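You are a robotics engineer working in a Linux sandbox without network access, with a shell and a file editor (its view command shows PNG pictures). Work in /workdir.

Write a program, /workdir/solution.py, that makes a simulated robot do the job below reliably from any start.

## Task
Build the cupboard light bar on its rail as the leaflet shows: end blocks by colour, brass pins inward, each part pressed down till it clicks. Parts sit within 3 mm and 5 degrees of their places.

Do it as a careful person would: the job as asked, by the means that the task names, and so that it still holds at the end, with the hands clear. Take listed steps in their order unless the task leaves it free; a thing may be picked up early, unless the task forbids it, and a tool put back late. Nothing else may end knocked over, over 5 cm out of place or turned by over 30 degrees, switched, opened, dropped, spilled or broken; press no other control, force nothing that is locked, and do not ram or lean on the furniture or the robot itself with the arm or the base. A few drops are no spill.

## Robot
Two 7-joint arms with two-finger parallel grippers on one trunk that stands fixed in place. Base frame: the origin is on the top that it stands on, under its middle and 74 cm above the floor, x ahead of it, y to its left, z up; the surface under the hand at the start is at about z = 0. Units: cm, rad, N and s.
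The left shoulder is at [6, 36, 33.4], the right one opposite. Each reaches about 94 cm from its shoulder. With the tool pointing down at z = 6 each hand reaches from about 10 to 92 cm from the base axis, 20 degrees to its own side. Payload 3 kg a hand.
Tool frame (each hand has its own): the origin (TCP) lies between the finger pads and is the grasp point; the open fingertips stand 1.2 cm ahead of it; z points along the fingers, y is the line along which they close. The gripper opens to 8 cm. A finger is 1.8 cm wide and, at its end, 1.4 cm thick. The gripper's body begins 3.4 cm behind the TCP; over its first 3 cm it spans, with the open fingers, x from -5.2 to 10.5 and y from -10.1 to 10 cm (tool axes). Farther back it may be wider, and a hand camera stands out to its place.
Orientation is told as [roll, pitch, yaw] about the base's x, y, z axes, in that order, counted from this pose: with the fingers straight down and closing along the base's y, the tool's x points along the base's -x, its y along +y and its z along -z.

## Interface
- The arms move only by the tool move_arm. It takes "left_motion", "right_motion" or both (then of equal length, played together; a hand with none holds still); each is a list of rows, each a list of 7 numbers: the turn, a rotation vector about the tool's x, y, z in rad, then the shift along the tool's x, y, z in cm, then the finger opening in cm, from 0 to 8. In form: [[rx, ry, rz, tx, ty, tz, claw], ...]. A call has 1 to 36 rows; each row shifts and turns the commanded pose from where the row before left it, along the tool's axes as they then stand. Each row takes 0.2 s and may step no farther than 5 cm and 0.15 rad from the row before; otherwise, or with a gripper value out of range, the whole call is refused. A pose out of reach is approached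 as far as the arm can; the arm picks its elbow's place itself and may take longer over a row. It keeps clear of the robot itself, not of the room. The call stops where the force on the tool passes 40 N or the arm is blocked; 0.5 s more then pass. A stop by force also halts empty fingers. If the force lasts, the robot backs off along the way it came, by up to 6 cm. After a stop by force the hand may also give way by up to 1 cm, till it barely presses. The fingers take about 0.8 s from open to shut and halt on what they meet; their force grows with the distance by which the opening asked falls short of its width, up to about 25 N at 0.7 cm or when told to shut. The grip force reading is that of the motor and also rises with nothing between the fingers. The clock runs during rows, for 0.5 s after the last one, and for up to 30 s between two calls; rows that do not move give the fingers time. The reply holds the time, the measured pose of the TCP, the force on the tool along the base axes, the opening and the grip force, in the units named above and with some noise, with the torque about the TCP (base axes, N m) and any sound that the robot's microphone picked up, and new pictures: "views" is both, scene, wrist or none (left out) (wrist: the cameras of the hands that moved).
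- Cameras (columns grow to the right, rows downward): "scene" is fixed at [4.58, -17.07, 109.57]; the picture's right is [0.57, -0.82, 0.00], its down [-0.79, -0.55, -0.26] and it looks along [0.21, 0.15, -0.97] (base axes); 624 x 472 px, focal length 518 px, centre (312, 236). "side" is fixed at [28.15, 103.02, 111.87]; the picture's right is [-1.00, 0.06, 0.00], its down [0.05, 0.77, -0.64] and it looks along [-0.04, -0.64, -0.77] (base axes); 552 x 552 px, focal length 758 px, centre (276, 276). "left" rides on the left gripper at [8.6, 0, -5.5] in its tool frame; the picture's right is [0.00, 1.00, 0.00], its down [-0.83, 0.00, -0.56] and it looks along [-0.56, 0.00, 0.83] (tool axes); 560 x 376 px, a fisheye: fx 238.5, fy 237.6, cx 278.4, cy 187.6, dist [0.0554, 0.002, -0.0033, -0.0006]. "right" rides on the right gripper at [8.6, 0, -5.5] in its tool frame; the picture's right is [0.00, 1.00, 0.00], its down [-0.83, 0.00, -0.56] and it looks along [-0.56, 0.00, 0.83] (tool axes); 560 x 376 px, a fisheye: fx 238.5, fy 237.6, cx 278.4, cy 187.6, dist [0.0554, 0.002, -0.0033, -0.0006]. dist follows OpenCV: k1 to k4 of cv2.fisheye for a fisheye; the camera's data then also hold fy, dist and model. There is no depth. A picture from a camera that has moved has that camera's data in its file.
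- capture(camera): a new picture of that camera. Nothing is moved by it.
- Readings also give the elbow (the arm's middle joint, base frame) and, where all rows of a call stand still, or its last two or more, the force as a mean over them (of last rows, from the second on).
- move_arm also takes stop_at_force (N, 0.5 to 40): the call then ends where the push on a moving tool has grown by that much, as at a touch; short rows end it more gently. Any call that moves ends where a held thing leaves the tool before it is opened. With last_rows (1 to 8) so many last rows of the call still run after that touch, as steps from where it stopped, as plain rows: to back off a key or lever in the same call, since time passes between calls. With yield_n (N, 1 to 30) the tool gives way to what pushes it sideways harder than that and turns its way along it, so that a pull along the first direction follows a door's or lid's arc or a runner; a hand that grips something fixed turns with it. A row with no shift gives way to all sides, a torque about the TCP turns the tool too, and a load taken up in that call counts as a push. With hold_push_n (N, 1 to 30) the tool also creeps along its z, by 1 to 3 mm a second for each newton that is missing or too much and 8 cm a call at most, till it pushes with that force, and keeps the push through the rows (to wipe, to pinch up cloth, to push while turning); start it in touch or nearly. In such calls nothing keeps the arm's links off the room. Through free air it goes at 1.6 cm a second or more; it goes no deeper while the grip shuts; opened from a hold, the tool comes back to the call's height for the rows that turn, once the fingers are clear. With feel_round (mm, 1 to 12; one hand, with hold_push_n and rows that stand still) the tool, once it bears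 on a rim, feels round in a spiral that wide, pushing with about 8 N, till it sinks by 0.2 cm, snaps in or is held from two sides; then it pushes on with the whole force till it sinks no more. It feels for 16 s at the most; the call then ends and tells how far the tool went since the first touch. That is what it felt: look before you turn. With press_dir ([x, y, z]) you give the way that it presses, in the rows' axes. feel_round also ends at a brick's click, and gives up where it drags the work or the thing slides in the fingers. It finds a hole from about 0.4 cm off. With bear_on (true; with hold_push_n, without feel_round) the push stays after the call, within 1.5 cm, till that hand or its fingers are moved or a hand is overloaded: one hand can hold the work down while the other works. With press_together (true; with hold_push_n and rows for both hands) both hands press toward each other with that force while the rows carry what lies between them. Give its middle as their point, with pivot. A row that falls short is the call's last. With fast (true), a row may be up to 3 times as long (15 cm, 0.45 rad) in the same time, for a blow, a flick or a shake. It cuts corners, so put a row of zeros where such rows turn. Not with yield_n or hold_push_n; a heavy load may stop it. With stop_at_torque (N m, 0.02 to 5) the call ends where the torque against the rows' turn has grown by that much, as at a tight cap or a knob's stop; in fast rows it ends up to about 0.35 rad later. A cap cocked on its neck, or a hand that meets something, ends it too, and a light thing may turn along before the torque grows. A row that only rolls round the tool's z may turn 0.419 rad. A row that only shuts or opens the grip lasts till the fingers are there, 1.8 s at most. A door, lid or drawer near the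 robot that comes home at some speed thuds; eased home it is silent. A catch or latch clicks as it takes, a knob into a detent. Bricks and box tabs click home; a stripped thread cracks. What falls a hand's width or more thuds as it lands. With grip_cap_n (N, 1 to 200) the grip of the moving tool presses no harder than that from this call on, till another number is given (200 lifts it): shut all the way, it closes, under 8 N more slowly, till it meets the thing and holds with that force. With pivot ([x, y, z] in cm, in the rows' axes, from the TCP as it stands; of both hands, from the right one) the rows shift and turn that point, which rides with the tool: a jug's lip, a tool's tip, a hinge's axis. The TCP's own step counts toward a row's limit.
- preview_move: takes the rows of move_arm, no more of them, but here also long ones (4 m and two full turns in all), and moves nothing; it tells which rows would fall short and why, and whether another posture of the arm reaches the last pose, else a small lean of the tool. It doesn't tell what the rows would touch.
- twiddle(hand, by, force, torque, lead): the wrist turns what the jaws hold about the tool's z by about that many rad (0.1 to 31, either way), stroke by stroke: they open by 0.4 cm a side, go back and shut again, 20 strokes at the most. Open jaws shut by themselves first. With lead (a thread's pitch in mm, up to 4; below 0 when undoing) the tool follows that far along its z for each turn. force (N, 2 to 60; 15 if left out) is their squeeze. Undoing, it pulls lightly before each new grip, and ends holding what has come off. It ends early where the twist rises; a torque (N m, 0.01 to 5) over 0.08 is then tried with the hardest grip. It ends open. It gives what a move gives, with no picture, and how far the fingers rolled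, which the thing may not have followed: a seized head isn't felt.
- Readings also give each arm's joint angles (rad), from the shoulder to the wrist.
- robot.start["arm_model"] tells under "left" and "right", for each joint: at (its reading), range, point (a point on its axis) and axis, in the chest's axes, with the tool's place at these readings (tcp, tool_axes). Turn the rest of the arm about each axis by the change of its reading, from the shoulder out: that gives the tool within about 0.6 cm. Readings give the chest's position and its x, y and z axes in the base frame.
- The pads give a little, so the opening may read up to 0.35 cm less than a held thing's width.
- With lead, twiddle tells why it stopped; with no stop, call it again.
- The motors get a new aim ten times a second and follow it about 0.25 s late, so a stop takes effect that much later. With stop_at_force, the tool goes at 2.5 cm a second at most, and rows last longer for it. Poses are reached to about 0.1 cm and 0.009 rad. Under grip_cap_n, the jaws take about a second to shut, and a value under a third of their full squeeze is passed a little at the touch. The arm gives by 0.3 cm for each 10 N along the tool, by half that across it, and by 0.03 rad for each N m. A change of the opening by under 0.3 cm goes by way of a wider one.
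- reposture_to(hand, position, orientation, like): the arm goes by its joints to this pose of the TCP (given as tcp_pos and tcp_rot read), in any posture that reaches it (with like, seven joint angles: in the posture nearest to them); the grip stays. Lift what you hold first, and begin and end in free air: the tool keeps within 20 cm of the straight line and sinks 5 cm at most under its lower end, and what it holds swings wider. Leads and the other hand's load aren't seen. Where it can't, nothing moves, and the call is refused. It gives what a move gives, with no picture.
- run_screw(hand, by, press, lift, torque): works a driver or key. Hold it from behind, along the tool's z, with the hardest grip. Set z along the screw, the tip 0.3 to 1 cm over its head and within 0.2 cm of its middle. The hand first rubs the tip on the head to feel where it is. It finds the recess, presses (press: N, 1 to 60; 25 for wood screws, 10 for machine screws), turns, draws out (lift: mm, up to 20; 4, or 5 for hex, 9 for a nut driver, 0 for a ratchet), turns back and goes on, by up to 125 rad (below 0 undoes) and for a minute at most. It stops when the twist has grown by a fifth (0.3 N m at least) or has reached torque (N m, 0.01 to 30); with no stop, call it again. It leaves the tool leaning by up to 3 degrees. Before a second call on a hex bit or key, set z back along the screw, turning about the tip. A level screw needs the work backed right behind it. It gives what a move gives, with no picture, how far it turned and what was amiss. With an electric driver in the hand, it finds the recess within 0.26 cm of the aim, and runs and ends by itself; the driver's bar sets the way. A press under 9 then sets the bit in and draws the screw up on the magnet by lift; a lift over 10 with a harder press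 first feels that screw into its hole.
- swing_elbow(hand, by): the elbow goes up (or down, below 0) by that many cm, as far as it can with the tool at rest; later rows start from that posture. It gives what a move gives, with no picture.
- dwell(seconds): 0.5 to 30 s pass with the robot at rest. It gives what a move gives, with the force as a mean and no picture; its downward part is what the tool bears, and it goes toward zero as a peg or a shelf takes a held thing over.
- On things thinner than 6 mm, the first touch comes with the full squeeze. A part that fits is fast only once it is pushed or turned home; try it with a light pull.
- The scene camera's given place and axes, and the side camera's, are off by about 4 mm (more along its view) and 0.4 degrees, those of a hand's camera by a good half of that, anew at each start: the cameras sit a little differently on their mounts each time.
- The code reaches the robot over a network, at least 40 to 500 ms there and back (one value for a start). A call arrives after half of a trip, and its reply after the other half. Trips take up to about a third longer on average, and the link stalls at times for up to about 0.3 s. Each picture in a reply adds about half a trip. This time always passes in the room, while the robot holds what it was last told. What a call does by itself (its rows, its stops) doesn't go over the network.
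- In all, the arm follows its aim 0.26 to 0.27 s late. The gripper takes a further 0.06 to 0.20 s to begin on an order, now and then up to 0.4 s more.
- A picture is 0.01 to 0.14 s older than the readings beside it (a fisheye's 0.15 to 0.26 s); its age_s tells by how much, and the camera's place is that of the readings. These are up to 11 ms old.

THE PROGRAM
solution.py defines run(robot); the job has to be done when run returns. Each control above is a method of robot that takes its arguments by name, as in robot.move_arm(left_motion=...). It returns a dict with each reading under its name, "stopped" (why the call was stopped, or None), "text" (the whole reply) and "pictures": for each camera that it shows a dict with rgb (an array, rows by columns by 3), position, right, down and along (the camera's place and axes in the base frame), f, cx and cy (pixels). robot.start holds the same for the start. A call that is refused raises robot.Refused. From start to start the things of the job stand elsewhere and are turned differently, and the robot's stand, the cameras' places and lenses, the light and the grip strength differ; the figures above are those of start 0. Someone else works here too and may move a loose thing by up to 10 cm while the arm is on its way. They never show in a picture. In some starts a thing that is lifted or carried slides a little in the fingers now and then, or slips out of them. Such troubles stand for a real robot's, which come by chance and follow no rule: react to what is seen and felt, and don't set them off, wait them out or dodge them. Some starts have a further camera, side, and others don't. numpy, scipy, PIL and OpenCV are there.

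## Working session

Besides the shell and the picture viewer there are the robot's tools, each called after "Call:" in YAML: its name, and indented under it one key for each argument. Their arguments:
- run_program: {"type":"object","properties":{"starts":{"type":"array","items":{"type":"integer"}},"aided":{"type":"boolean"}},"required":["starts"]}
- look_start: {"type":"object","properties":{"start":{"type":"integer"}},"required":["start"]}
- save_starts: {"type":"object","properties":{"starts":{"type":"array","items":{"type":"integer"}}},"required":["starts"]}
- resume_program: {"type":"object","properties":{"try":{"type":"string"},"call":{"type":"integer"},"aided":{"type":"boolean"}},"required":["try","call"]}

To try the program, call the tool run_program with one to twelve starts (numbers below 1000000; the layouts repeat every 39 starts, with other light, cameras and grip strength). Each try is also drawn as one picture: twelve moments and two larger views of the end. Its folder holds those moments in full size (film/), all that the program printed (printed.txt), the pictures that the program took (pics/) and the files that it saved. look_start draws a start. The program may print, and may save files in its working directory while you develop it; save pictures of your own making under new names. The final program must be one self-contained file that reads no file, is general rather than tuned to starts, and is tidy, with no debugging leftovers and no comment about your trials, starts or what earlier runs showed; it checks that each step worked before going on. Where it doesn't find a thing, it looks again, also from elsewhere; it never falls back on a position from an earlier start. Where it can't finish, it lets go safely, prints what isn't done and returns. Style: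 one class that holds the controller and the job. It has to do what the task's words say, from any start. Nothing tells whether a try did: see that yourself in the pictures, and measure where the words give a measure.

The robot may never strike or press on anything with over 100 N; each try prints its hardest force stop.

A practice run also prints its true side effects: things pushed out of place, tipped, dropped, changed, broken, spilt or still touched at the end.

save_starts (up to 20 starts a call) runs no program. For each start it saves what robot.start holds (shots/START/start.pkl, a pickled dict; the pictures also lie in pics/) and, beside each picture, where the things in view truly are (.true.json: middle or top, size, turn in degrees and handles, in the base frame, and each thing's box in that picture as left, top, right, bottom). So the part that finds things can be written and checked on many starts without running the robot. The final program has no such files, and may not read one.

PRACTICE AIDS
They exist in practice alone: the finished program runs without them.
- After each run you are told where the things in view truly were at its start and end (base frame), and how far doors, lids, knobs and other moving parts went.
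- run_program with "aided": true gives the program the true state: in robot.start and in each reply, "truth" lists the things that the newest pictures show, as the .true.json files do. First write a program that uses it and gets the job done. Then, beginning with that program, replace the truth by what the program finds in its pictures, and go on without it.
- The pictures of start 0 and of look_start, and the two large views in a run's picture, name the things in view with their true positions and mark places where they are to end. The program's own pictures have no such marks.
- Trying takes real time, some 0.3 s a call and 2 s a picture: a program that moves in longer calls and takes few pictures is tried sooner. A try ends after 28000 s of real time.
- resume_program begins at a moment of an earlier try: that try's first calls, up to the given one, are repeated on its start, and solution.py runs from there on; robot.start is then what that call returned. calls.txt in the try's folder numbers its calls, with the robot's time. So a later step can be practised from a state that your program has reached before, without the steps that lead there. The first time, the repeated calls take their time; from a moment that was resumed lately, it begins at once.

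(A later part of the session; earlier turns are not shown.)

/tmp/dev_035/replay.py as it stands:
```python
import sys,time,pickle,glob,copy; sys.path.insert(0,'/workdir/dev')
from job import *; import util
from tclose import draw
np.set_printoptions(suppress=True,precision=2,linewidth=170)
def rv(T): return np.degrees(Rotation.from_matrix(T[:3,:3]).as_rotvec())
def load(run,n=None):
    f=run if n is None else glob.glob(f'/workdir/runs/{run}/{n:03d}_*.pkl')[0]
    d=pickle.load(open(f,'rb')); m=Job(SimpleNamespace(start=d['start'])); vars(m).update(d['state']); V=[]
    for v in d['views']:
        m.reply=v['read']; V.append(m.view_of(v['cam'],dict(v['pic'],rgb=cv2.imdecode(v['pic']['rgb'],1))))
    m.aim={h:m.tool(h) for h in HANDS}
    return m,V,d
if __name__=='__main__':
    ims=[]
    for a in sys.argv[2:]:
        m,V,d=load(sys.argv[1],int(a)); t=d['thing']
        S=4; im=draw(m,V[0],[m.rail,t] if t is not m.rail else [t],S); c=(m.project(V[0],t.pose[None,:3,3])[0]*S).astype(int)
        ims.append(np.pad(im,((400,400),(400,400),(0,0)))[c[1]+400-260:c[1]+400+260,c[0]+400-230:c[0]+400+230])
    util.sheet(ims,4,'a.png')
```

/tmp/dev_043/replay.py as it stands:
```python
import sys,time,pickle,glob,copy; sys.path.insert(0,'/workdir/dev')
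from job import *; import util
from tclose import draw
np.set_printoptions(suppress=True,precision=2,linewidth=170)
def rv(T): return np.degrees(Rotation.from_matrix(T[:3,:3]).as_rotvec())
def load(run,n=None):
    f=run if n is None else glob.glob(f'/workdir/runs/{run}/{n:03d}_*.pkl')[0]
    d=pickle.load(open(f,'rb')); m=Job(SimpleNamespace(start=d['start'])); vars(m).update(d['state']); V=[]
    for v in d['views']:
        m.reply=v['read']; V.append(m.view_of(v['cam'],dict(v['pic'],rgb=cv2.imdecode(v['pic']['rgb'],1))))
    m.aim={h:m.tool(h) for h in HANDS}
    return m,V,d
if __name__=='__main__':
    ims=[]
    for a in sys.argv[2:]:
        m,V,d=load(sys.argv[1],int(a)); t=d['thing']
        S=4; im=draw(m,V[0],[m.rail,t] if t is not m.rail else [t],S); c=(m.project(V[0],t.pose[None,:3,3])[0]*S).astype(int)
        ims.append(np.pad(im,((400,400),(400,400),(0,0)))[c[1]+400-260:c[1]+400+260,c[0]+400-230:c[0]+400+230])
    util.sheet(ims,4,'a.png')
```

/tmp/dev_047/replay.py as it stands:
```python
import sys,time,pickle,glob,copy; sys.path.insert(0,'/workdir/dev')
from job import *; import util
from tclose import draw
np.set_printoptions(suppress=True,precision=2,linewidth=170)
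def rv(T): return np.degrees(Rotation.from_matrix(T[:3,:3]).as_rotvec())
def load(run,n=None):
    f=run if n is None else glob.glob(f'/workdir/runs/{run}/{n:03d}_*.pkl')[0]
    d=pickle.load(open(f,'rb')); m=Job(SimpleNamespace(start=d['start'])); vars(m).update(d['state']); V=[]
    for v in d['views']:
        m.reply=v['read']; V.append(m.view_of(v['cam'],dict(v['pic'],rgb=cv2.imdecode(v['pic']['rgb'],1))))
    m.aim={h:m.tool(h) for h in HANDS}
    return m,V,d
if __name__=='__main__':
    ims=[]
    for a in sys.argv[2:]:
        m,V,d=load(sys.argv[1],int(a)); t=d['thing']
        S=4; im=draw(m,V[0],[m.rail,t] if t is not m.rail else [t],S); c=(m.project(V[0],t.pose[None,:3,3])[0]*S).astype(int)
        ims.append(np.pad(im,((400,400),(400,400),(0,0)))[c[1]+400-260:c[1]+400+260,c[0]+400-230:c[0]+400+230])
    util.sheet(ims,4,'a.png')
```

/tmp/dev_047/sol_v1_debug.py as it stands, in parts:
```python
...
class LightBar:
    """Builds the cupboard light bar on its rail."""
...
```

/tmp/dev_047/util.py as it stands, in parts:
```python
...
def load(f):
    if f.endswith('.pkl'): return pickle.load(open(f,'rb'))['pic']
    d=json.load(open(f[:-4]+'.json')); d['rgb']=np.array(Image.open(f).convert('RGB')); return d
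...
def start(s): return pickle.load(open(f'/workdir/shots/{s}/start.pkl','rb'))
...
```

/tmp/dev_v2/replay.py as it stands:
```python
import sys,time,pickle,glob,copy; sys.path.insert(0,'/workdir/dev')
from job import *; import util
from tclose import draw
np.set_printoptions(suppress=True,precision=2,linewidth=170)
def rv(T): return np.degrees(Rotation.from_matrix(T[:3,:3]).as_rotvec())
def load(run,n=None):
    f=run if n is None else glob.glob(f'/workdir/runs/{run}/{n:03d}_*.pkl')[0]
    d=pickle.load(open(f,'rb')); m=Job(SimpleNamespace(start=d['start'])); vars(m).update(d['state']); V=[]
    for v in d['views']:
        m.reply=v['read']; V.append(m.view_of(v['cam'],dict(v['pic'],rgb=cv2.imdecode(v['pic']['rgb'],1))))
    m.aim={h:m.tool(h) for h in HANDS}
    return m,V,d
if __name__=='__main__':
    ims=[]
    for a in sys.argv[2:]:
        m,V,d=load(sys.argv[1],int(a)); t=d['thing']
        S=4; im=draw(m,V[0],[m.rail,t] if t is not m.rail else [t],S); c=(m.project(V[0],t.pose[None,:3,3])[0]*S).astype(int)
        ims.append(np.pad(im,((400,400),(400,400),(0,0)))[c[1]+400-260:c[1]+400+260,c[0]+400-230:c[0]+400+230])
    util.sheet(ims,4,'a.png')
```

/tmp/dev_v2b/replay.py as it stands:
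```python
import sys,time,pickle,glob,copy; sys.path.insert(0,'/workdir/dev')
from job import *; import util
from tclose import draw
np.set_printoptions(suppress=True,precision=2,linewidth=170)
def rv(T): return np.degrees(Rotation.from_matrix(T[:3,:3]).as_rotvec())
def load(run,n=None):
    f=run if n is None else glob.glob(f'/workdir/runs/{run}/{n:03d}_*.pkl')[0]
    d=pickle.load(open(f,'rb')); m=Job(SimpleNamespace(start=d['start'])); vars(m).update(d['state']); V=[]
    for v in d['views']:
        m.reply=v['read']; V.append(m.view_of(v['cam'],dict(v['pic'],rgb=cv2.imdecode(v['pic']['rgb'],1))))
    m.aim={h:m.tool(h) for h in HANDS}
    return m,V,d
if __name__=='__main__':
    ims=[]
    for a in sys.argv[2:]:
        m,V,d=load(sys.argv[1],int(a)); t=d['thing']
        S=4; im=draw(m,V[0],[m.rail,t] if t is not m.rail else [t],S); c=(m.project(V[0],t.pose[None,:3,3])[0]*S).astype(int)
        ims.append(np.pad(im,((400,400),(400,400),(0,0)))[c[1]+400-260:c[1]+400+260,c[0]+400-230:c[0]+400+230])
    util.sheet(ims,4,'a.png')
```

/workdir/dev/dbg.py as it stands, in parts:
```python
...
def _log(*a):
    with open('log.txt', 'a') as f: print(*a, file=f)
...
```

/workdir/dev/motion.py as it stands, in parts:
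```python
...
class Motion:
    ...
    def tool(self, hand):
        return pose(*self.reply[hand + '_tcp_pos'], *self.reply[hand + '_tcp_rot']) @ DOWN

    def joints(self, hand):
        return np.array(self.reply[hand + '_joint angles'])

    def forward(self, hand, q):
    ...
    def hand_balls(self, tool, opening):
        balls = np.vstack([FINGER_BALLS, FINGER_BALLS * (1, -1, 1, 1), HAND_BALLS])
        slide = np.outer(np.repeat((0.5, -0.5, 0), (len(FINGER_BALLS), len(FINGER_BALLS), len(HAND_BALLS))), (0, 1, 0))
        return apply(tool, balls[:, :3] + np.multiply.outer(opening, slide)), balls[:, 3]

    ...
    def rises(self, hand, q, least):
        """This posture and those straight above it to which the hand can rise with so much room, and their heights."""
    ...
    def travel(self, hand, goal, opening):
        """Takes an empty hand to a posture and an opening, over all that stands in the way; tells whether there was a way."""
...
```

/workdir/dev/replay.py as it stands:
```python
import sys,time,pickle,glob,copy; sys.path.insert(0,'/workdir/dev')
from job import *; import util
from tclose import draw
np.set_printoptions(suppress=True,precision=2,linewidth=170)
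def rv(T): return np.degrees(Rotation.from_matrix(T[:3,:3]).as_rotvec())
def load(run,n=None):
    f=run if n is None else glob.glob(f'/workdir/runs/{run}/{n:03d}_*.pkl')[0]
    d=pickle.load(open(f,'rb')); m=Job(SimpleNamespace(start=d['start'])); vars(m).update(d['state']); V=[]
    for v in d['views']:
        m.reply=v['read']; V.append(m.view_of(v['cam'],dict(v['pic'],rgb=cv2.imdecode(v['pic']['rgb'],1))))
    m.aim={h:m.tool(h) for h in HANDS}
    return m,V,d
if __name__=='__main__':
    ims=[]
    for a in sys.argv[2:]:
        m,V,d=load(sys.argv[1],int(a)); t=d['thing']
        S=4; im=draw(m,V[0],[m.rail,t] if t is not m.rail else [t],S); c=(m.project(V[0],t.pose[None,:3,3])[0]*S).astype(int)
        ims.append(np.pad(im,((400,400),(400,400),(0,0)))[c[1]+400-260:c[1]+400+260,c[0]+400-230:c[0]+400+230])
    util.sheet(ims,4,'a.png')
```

```bash
cd /workdir/runs; grep -A7 "meas #39" 050_start1034/log.txt | cut -c1-170; grep -A5 "meas #63" 052_start1038/log.txt | cut -c1-170; grep -h "LOOSE" 048*/log.txt 05[02]*/log.txt | cut -c1-150
```

```text
  meas #39 rail 0.77 [-0.03  0.02] 0.03 | firm 0.70 [-0.01  0.04] | loose 0.72 [-0.65  0.46] 6.6 LOOSE op 1.75
  lower False [0.01 0.02 1.24]  [0.4, -0.3, 0.9]
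  meas #40 rail 0.88 [0.03 0.01] 0.02 | firm 0.94 [-0.04  0.  ] | loose 0.74 [-0.16  0.08] 1.6  op 1.75
  before None [ 0.01 -0.03  1.02]  [0.2, 0.8, 0.2]
  686 heard snap
  press 12 [0.02 0.01 0.  ] CLICK [-0.9, -0.1, 0.5]
  689 SEATED link 11 
689 MOUNT cover [19.3 -3.1] -> [30.6  2.   0.5]  right cost 2.2 grip [-0.   0.   2.2] [0. 0.] [0. 0.] q [ 1.2  0.1  0.   2.9 -0.   0.2 -1.4]
  meas #63 rail 0.84 [0.07 0.03] -0.07 | firm 0.68 [ 0.04 -0.  ] | loose 0.72 [-0.24 -0.3 ] 0.8 LOOSE op 3.52
  meas #64 rail 0.87 [-0.08  0.  ] -0.11 | firm 0.84 [-0.11  0.  ] | loose 0.58 [0.03 0.2 ] 0.3  op 3.52
  before None [-0.03 -0.03  1.62]  [0.0, 0.2, -0.6]
  1172 heard snap
  press 12 [ 0.01 -0.04 -0.27] CLICK [0.5, 0.0, 1.2]
  1175 SEATED cover 15 
  meas #27 rail 0.72 [-0.11  0.35] 0.35 | firm 0.58 [-0.16  0.  ] | loose 0.76 [-0.18  0.2 ] -4.0 LOOSE op 1.7
  meas #28 rail 0.58 [-0.    0.21] -0.11 | firm 0.47 [-0.14  0.  ] | loose 0.75 [-0.19  0.29] -3.7 LOOSE op 1.7
  meas #41 rail 0.92 [ 0.02 -0.04] 0.00 | firm 0.48 [-0.3   0.02] | loose 0.69 [-0.05 -0.34] -0.2 LOOSE op 3.49
  meas #48 rail 0.80 [-0.06  0.26] 0.24 | firm 0.39 [-0.04 -0.07] | loose 0.58 [ 0.52 -0.4 ] -1.3 LOOSE op 3.55
  meas #49 rail 0.67 [-0.02  0.09] -0.03 | firm 0.47 [ 0.08 -0.07] | loose 0.57 [ 1.03 -0.32] -3.2 LOOSE op 3.55
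  meas #57 rail 0.74 [0.01 0.06] 0.09 | firm 0.22 [-0.33 -0.03] | loose 0.61 [ 0.76 -0.66] -6.1 LOOSE op 3.52
  meas #59 rail 0.81 [-0.09  0.18] 0.20 | firm 0.52 [-0.09 -0.05] | loose 0.65 [ 0.59 -0.43] -3.5 LOOSE op 3.53
  meas #60 rail 0.64 [-0.02  0.  ] 0.07 | firm 0.40 [ 0.08 -0.06] | loose 0.60 [ 0.96 -0.27] -4.9 LOOSE op 3.53
  meas #64 rail 0.77 [-0.03  0.  ] -0.02 | firm 0.43 [-0.08 -0.05] | loose 0.51 [ 0.89 -0.5 ] -6.0 LOOSE op 3.53
  meas #65 rail 0.59 [-0.04  0.1 ] -0.00 | firm 0.31 [ 0.21 -0.08] | loose 0.36 [0.69 0.06] -3.5 LOOSE op 3.53
  meas #25 rail 0.92 [ 0.02 -0.01] 0.01 | firm 0.75 [-0.02 -0.06] | loose 0.76 [0.04 0.07] 0.4 LOOSE op 2.74
  meas #37 rail 0.85 [-0.  0.] 0.00 | firm 0.69 [-0.25  0.04] | loose 0.80 [-0.22 -0.08] 2.0 LOOSE op 1.68
  meas #27 rail 0.86 [0.03 0.01] -0.06 | firm 0.57 [-0.04 -0.01] | loose 0.70 [0.05 0.1 ] 0.7 LOOSE op 2.68
  meas #17 rail 0.82 [0.03 0.05] 0.13 | firm 0.51 [0.02 0.01] | loose 0.53 [ 0.01 -0.03] 2.2 LOOSE op 2.72
  meas #59 rail 0.81 [0.03 0.01] -0.07 | firm 0.51 [0.17 0.02] | loose 0.52 [ 0.25 -0.12] -1.3 LOOSE op 3.57
  meas #19 rail 0.93 [0.09 0.01] -0.06 | firm 0.69 [-0.02 -0.04] | loose 0.77 [0.11 0.12] -1.6 LOOSE op 2.71
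  meas #35 rail 0.82 [-0.05  0.03] -0.05 | firm 0.67 [0.11 0.02] | loose 0.77 [-0.21  0.24] -0.9 LOOSE op 1.74
  meas #36 rail 0.91 [-0.02 -0.01] -0.00 | firm 0.67 [0.1  0.01] | loose 0.80 [-0.23  0.24] -0.3 LOOSE op 1.74
  meas #57 rail 0.81 [-0.    0.03] 0.05 | firm 0.47 [-0.05  0.06] | loose 0.48 [1.15 0.73] 2.4 LOOSE op 1.7
  meas #19 rail 0.95 [ 0.01 -0.03] -0.02 | firm 0.44 [-0.12 -0.03] | loose 0.51 [0.06 0.18] -0.9 LOOSE op 2.71
  meas #48 rail 0.81 [-0.06  0.03] 0.03 | firm 0.54 [-0.3   0.07] | loose 0.65 [-0.   -0.29] -0.7 LOOSE op 3.51
  meas #26 rail 0.94 [0.05 0.09] 0.09 | firm 0.43 [ 0.2  -0.02] | loose 0.66 [ 0.02 -0.25] -0.8 LOOSE op 2.69
  meas #68 rail 0.74 [ 0.07 -0.  ] -0.03 | firm 0.31 [-0.23  0.04] | loose 0.81 [-0.01 -0.33] -0.3 LOOSE op 3.49
  meas #39 rail 0.77 [-0.03  0.02] 0.03 | firm 0.70 [-0.01  0.04] | loose 0.72 [-0.65  0.46] 6.6 LOOSE op 1.75
  meas #30 rail 0.90 [ 0.02 -0.01] 0.20 | firm 0.73 [-0.16 -0.07] | loose 0.77 [0.1 0.2] -0.3 LOOSE op 2.73
  meas #31 rail 0.84 [-0.02 -0.02] 0.00 | firm 0.60 [-0.08 -0.04] | loose 0.68 [0.04 0.11] 0.6 LOOSE op 2.73
  meas #28 rail 0.81 [0.01 0.16] 0.60 | firm 0.79 [-0.2   0.02] | loose 0.83 [-0.06 -0.27] -0.2 LOOSE op 2.68
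  meas #67 rail 0.70 [-0.03 -0.01] -0.07 | firm 0.49 [-0.09 -0.07] | loose 0.54 [ 0.02 -0.09] -2.0 LOOSE op 3.53
  meas #63 rail 0.84 [0.07 0.03] -0.07 | firm 0.68 [ 0.04 -0.  ] | loose 0.72 [-0.24 -0.3 ] 0.8 LOOSE op 3.52
  meas #17 rail 0.95 [ 0.08 -0.08] -0.38 | firm 0.66 [-0.05 -0.04] | loose 0.67 [0.19 0.21] -0.9 LOOSE op 2.73
  meas #18 rail 0.90 [-0.01  0.14] 0.36 | firm 0.65 [ 0.07 -0.  ] | loose 0.71 [0.15 0.1 ] 0.5 LOOSE op 2.73
  meas #21 rail 0.87 [-0.    0.07] -0.20 | firm 0.65 [-0.2  -0.03] | loose 0.75 [-0.09  0.13] 0.4 LOOSE op 2.73
  meas #22 rail 0.95 [-0.03  0.09] 0.42 | firm 0.72 [-0.05  0.01] | loose 0.80 [0.09 0.1 ] -1.8 LOOSE op 2.72
  meas #38 rail 0.91 [ 0.01 -0.01] 0.55 | firm 0.72 [-0.13  0.01] | loose 0.72 [-0.35  0.13] 3.8 LOOSE op 1.73
  meas #20 rail 0.95 [ 0.08 -0.02] -0.17 | firm 0.73 [-0.01 -0.03] | loose 0.78 [0.05 0.13] -1.2 LOOSE op 2.71
  meas #20 rail 0.94 [-0.03 -0.02] 0.03 | firm 0.69 [-0.06  0.01] | loose 0.73 [0.08 0.17] 0.5 LOOSE op 2.74
  meas #18 rail 0.92 [ 0.03 -0.02] 0.14 | firm 0.68 [ 0.02 -0.04] | loose 0.71 [0.18 0.06] -1.7 LOOSE op 2.72
  meas #35 rail 0.97 [-0.07 -0.04] -0.14 | firm 0.69 [-0.15  0.04] | loose 0.75 [-0.23 -0.  ] 5.5 LOOSE op 1.64
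  meas #36 rail 0.88 [0.01 0.01] -0.03 | firm 0.74 [-0.18  0.03] | loose 0.80 [-0.28  0.02] 6.6 LOOSE op 1.64
```

```bash
cd /workdir/dev; cat > knock.py <<'EOF'


def run(robot):
    d = _pk.load(open('/workdir/runs/052_start1041/017_pre.pkl', 'rb'))
    robot.start['arm_model'] = d['start']['arm_model']
    m = LightBar(robot); vars(m).update(d['state']); h = m.busy = 'left'; m.opening[h] = m.reply['left_opening']
    m.field, m.corner = _pk.load(open('/workdir/dev/map41.pkl', 'rb')); m.first_field = m.field
    print(m.joints(h), m.tool(h)[:3, 3])
    print(m.travel(h, np.array([1., 0.1, -0.9, 2.9, 0.9, 0.3, -2.4]), 3.72), m.joints(h), m.tool(h)[:3, 3])
    print(open('log.txt').read())
EOF
cp /tmp/map_052_start1041_16.pkl map41.pkl; python build.py knock.py
```

```text
1896 lines
```

Call:
resume_program:
  try: "052_start1041"
  call: 195

```text
start 1041: the program crashed; ended at 365 s after 5 calls; force stops 0; side effects: none; picture: runs/053_start1041/film.png
truly, at the start (base frame, cm): light rail middle [28.5, 10.5, 0.6], turned -90.0 degrees; lamp module middle [9.2, 19.1, 1.1], turned 62.0 degrees; lamp module middle [35.2, 17.4, 1.1], turned -88.0 degrees; lamp module middle [38.9, 32.7, 1.1], turned 130.0 degrees; lamp module middle [52.8, -16.6, 1.1], turned -12.0 degrees; power block middle [40.6, 46.9, 1.1], turned 157.0 degrees; sensor block middle [40.7, -17.9, 1.1], turned -75.0 degrees; link piece middle [43.0, 12.6, 0.7], turned -172.0 degrees; link piece middle [16.7, 31.0, 0.7], turned -10.0 degrees; link piece middle [35.4, -21.2, 0.7], turned 158.0 degrees; link piece middle [34.1, -1.6, 0.7], turned 84.0 degrees; link piece middle [60.4, 40.2, 0.7], turned 97.0 degrees; opal cover middle [51.0, 39.5, 1.2], turned -166.0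 degrees; opal cover middle [42.3, 2.8, 1.2], turned 127.0 degrees; opal cover middle [19.9, 15.0, 1.2], turned -95.0 degrees; opal cover middle [39.7, -8.8, 1.2], turned 160.0 degrees
truly, at the end (base frame, cm): light rail middle [28.6, 10.3, 0.6], turned -90.0 degrees; lamp module middle [28.6, 15.3, 1.6], turned 90.0 degrees; lamp module middle [28.5, -4.7, 1.6], turned -90.0 degrees; lamp module middle [28.5, 5.3, 1.6], turned 90.0 degrees; lamp module middle [28.6, 25.3, 1.6], turned 90.0 degrees; power block middle [38.2, 36.4, 1.1], turned 90.0 degrees; sensor block middle [40.7, -17.9, 1.1], turned -75.0 degrees; link piece middle [43.0, 12.6, 0.7], turned -172.0 degrees; link piece middle [16.7, 31.0, 0.7], turned -10.0 degrees; link piece middle [35.4, -21.2, 0.7], turned 158.0 degrees; link piece middle [34.1, -1.6, 0.7], turned 84.0 degrees; link piece middle [60.4, 40.2, 0.7], turned 97.0 degrees; opal cover middle [51.0, 39.5, 1.2], turned -166.0 degrees; opal cover middle [42.3, 2.8, 1.2], turned 127.0 degrees; opal cover middle [19.9, 15.0, 1.2], turned -95.0 degrees; opal cover middle [39.7, -8.8, 1.2], turned 160.0 degrees
[ 0.32  0.14 -0.01  2.8   1.76 -0.06 -1.46] [38.   36.41  7.42]
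True [ 1.23  0.17 -1.1   2.88  1.03  0.36 -2.49] [36.67 36.73  6.42]
Traceback (most recent call last):
  File "solution.py", line 1895, in run
    print(open('log.txt').read())
          ~~~~^^^^^^^^^^^
FileNotFoundError: [Errno 2] No such file or directory: 'log.txt'
```

```bash
cd /workdir/dev; cat > knock.py <<'EOF'


def run(robot):
    d = _pk.load(open('/workdir/runs/052_start1041/017_pre.pkl', 'rb'))
    robot.start['arm_model'] = d['start']['arm_model']
    m = LightBar(robot); vars(m).update(d['state']); h = m.busy = 'left'; m.opening[h] = m.reply['left_opening']
    m.field, m.corner = _pk.load(open('/workdir/dev/map41.pkl', 'rb')); m.first_field = m.field
    goal = np.array([1., 0.1, -0.9, 2.9, 0.9, 0.3, -2.4]); _log('')
    ups, up = m.rises(h, m.joints(h), np.array([0.3, -0.3])); downs, down = m.rises(h, goal, np.array([0.3, -0.3]))
    print(np.c_[ups, up]); print(np.c_[downs, down])
    real = m.way
    def first(*a):
        m.way = real
        return up[-1], downs[-1:], down[-1]
    m.way = first
    print(m.travel(h, goal, 3.72), m.joints(h), m.tool(h)[:3, 3])
    print(open('log.txt').read())
EOF
python build.py knock.py
```

```text
1903 lines
```

Call:
resume_program:
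  try: "052_start1041"
  call: 195

```text
start 1041: the program ran to its end; ended at 366 s after 5 calls; force stops 0; side effects: none; picture: runs/054_start1041/film.png
truly, at the start (base frame, cm): light rail middle [28.5, 10.5, 0.6], turned -90.0 degrees; lamp module middle [9.2, 19.1, 1.1], turned 62.0 degrees; lamp module middle [35.2, 17.4, 1.1], turned -88.0 degrees; lamp module middle [38.9, 32.7, 1.1], turned 130.0 degrees; lamp module middle [52.8, -16.6, 1.1], turned -12.0 degrees; power block middle [40.6, 46.9, 1.1], turned 157.0 degrees; sensor block middle [40.7, -17.9, 1.1], turned -75.0 degrees; link piece middle [43.0, 12.6, 0.7], turned -172.0 degrees; link piece middle [16.7, 31.0, 0.7], turned -10.0 degrees; link piece middle [35.4, -21.2, 0.7], turned 158.0 degrees; link piece middle [34.1, -1.6, 0.7], turned 84.0 degrees; link piece middle [60.4, 40.2, 0.7], turned 97.0 degrees; opal cover middle [51.0, 39.5, 1.2], turned -166.0 degrees; opal cover middle [42.3, 2.8, 1.2], turned 127.0 degrees; opal cover middle [19.9, 15.0, 1.2], turned -95.0 degrees; opal cover middle [39.7, -8.8, 1.2], turned 160.0 degrees
truly, at the end (base frame, cm): light rail middle [28.6, 10.3, 0.6], turned -90.0 degrees; lamp module middle [28.6, 15.3, 1.6], turned 90.0 degrees; lamp module middle [28.5, -4.7, 1.6], turned -90.0 degrees; lamp module middle [28.5, 5.3, 1.6], turned 90.0 degrees; lamp module middle [28.6, 25.3, 1.6], turned 90.0 degrees; power block middle [38.2, 36.4, 1.1], turned 90.0 degrees; sensor block middle [40.7, -17.9, 1.1], turned -75.0 degrees; link piece middle [43.0, 12.6, 0.7], turned -172.0 degrees; link piece middle [16.7, 31.0, 0.7], turned -10.0 degrees; link piece middle [35.4, -21.2, 0.7], turned 158.0 degrees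; link piece middle [34.1, -1.6, 0.7], turned 84.0 degrees; link piece middle [60.4, 40.2, 0.7], turned 97.0 degrees; opal cover middle [51.0, 39.5, 1.2], turned -166.0 degrees; opal cover middle [42.3, 2.8, 1.2], turned 127.0 degrees; opal cover middle [19.9, 15.0, 1.2], turned -95.0 degrees; opal cover middle [39.7, -8.8, 1.2], turned 160.0 degrees
[[ 0.32  0.14 -0.01  2.8   1.76 -0.06 -1.46  0.  ]
 [-0.62 -0.22  0.89  3.01  0.98  0.14 -0.69  4.61]
 [-0.66 -0.84  0.84  2.99  0.9   0.78 -0.61 14.61]
 [-0.72 -1.08  0.59  2.77  0.62  1.23 -0.53 28.61]
 [-0.77 -1.06  0.48  2.55  0.51  1.43 -0.5  37.61]]
[[ 1.    0.1  -0.9   2.9   0.9   0.3  -2.4   0.  ]
 [ 0.64 -0.28 -0.83  2.99 -0.15  0.4  -1.65  5.44]
 [ 0.44 -0.66 -0.62  2.92 -0.29  0.84 -1.49 15.44]
 [ 0.44 -0.87 -0.47  2.68 -0.2   1.29 -1.44 29.44]
 [ 0.47 -0.87 -0.4   2.45 -0.15  1.51 -1.42 38.44]]
True [ 1.2   0.16 -1.07  2.88  1.03  0.34 -2.5 ] [36.78 36.77  6.47]
```

```bash
cd /workdir/dev; sed -i 's/return up\[-1\], downs\[-1:\], down\[-1\]/return up[2], downs[2:3], down[2]/' knock.py; python build.py knock.py
```

```text
1903 lines
```

Call:
resume_program:
  try: "052_start1041"
  call: 195

```text
start 1041: the program ran to its end; ended at 370 s after 7 calls; force stops 0; side effects: none; picture: runs/055_start1041/film.png
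truly, at the start (base frame, cm): light rail middle [28.5, 10.5, 0.6], turned -90.0 degrees; lamp module middle [9.2, 19.1, 1.1], turned 62.0 degrees; lamp module middle [35.2, 17.4, 1.1], turned -88.0 degrees; lamp module middle [38.9, 32.7, 1.1], turned 130.0 degrees; lamp module middle [52.8, -16.6, 1.1], turned -12.0 degrees; power block middle [40.6, 46.9, 1.1], turned 157.0 degrees; sensor block middle [40.7, -17.9, 1.1], turned -75.0 degrees; link piece middle [43.0, 12.6, 0.7], turned -172.0 degrees; link piece middle [16.7, 31.0, 0.7], turned -10.0 degrees; link piece middle [35.4, -21.2, 0.7], turned 158.0 degrees; link piece middle [34.1, -1.6, 0.7], turned 84.0 degrees; link piece middle [60.4, 40.2, 0.7], turned 97.0 degrees; opal cover middle [51.0, 39.5, 1.2], turned -166.0 degrees; opal cover middle [42.3, 2.8, 1.2], turned 127.0 degrees; opal cover middle [19.9, 15.0, 1.2], turned -95.0 degrees; opal cover middle [39.7, -8.8, 1.2], turned 160.0 degrees
truly, at the end (base frame, cm): light rail middle [28.6, 10.3, 0.6], turned -90.0 degrees; lamp module middle [28.6, 15.3, 1.6], turned 90.0 degrees; lamp module middle [28.5, -4.7, 1.6], turned -90.0 degrees; lamp module middle [28.5, 5.3, 1.6], turned 90.0 degrees; lamp module middle [28.6, 25.3, 1.6], turned 90.0 degrees; power block middle [38.2, 36.4, 1.1], turned 90.0 degrees; sensor block middle [40.7, -17.9, 1.1], turned -75.0 degrees; link piece middle [43.0, 12.6, 0.7], turned -172.0 degrees; link piece middle [16.7, 31.0, 0.7], turned -10.0 degrees; link piece middle [35.4, -21.2, 0.7], turned 158.0 degrees; link piece middle [34.1, -1.6, 0.7], turned 84.0 degrees; link piece middle [60.4, 40.2, 0.7], turned 97.0 degrees; opal cover middle [51.0, 39.5, 1.2], turned -166.0 degrees; opal cover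 middle [42.3, 2.8, 1.2], turned 127.0 degrees; opal cover middle [19.9, 15.0, 1.2], turned -95.0 degrees; opal cover middle [39.7, -8.8, 1.2], turned 160.0 degrees
[[ 0.32  0.14 -0.01  2.8   1.76 -0.06 -1.46  0.  ]
 [-0.62 -0.22  0.89  3.01  0.98  0.14 -0.69  4.61]
 [-0.66 -0.84  0.84  2.99  0.9   0.78 -0.61 14.61]
 [-0.72 -1.08  0.59  2.77  0.62  1.23 -0.53 28.61]
 [-0.77 -1.06  0.48  2.55  0.51  1.43 -0.5  37.61]]
[[ 1.    0.1  -0.9   2.9   0.9   0.3  -2.4   0.  ]
 [ 0.64 -0.28 -0.83  2.99 -0.15  0.4  -1.65  5.44]
 [ 0.44 -0.66 -0.62  2.92 -0.29  0.84 -1.49 15.44]
 [ 0.44 -0.87 -0.47  2.68 -0.2   1.29 -1.44 29.44]
 [ 0.47 -0.87 -0.4   2.45 -0.15  1.51 -1.42 38.44]]
True [ 1.2   0.16 -1.07  2.88  1.02  0.35 -2.48] [36.82 36.78  6.47]

  360 REPLAN left up 15 [ 2.23  1.12 -2.05  2.96  1.18  1.07 -0.79] -> [ 0.44 -0.66 -0.62  2.92 -0.29  0.84 -1.49]
```

```bash
cd /workdir/dev; rm map41.pkl; cat > tsw.py <<'EOF'
from replay import *
import re
m,V,d=load('052_start1041',17)
out=[]
for f in sorted(glob.glob('/workdir/runs/048*/log.txt')+glob.glob('/workdir/runs/05[02]*/log.txt')):
    for l in open(f):
        if 'SWUNG' in l:
            h=l.split()[2]; q0,q1,got=[np.array(x.split(),float) for x in re.findall(r'\[([-0-9. e]+)\]',l)[:3]]
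            A=m.hand_balls(m.forward(h,np.linspace(q0,q1,30))[0],4)[0]; B=m.hand_balls(m.forward(h,np.linspace(q0,got,30))[0],4)[0]
            dev=np.linalg.norm(A-B,axis=-1).max(1); i=dev.argmax()
            out.append((dev.max(),f[14:27],l.split()[0],h,A[i,0],B[i,0],A[...,2].min(),B[...,2].min(),re.search(r'gaps \[np.float64\(([-0-9.]+)',l).group(1)))
print(len(out))
for o in sorted(out,key=lambda o:-o[0])[:14]: print('%.1f'%o[0],*o[1:6],'low %.1f %.1f'%o[6:8],'planned gap',o[8])
EOF
python tsw.py
```

```text
2
12.4 052_start1041 364 left [28.67 33.69  6.77] [24.7  41.57  5.49] low 3.9 5.5 planned gap -2.1
0.5 048_start1016 1158 right [34.61 -2.03 21.98] [34.34 -1.74 22.25] low 15.1 15.4 planned gap 12.4
```

```bash
cd /workdir/dev; python build.py; rm -rf /tmp/dev_056; cp -r /workdir/dev /tmp/dev_056; df -h /workdir | tail -1
```

```text
1886 lines
/dev/vda        252G  9.1G   73G  12% /
```

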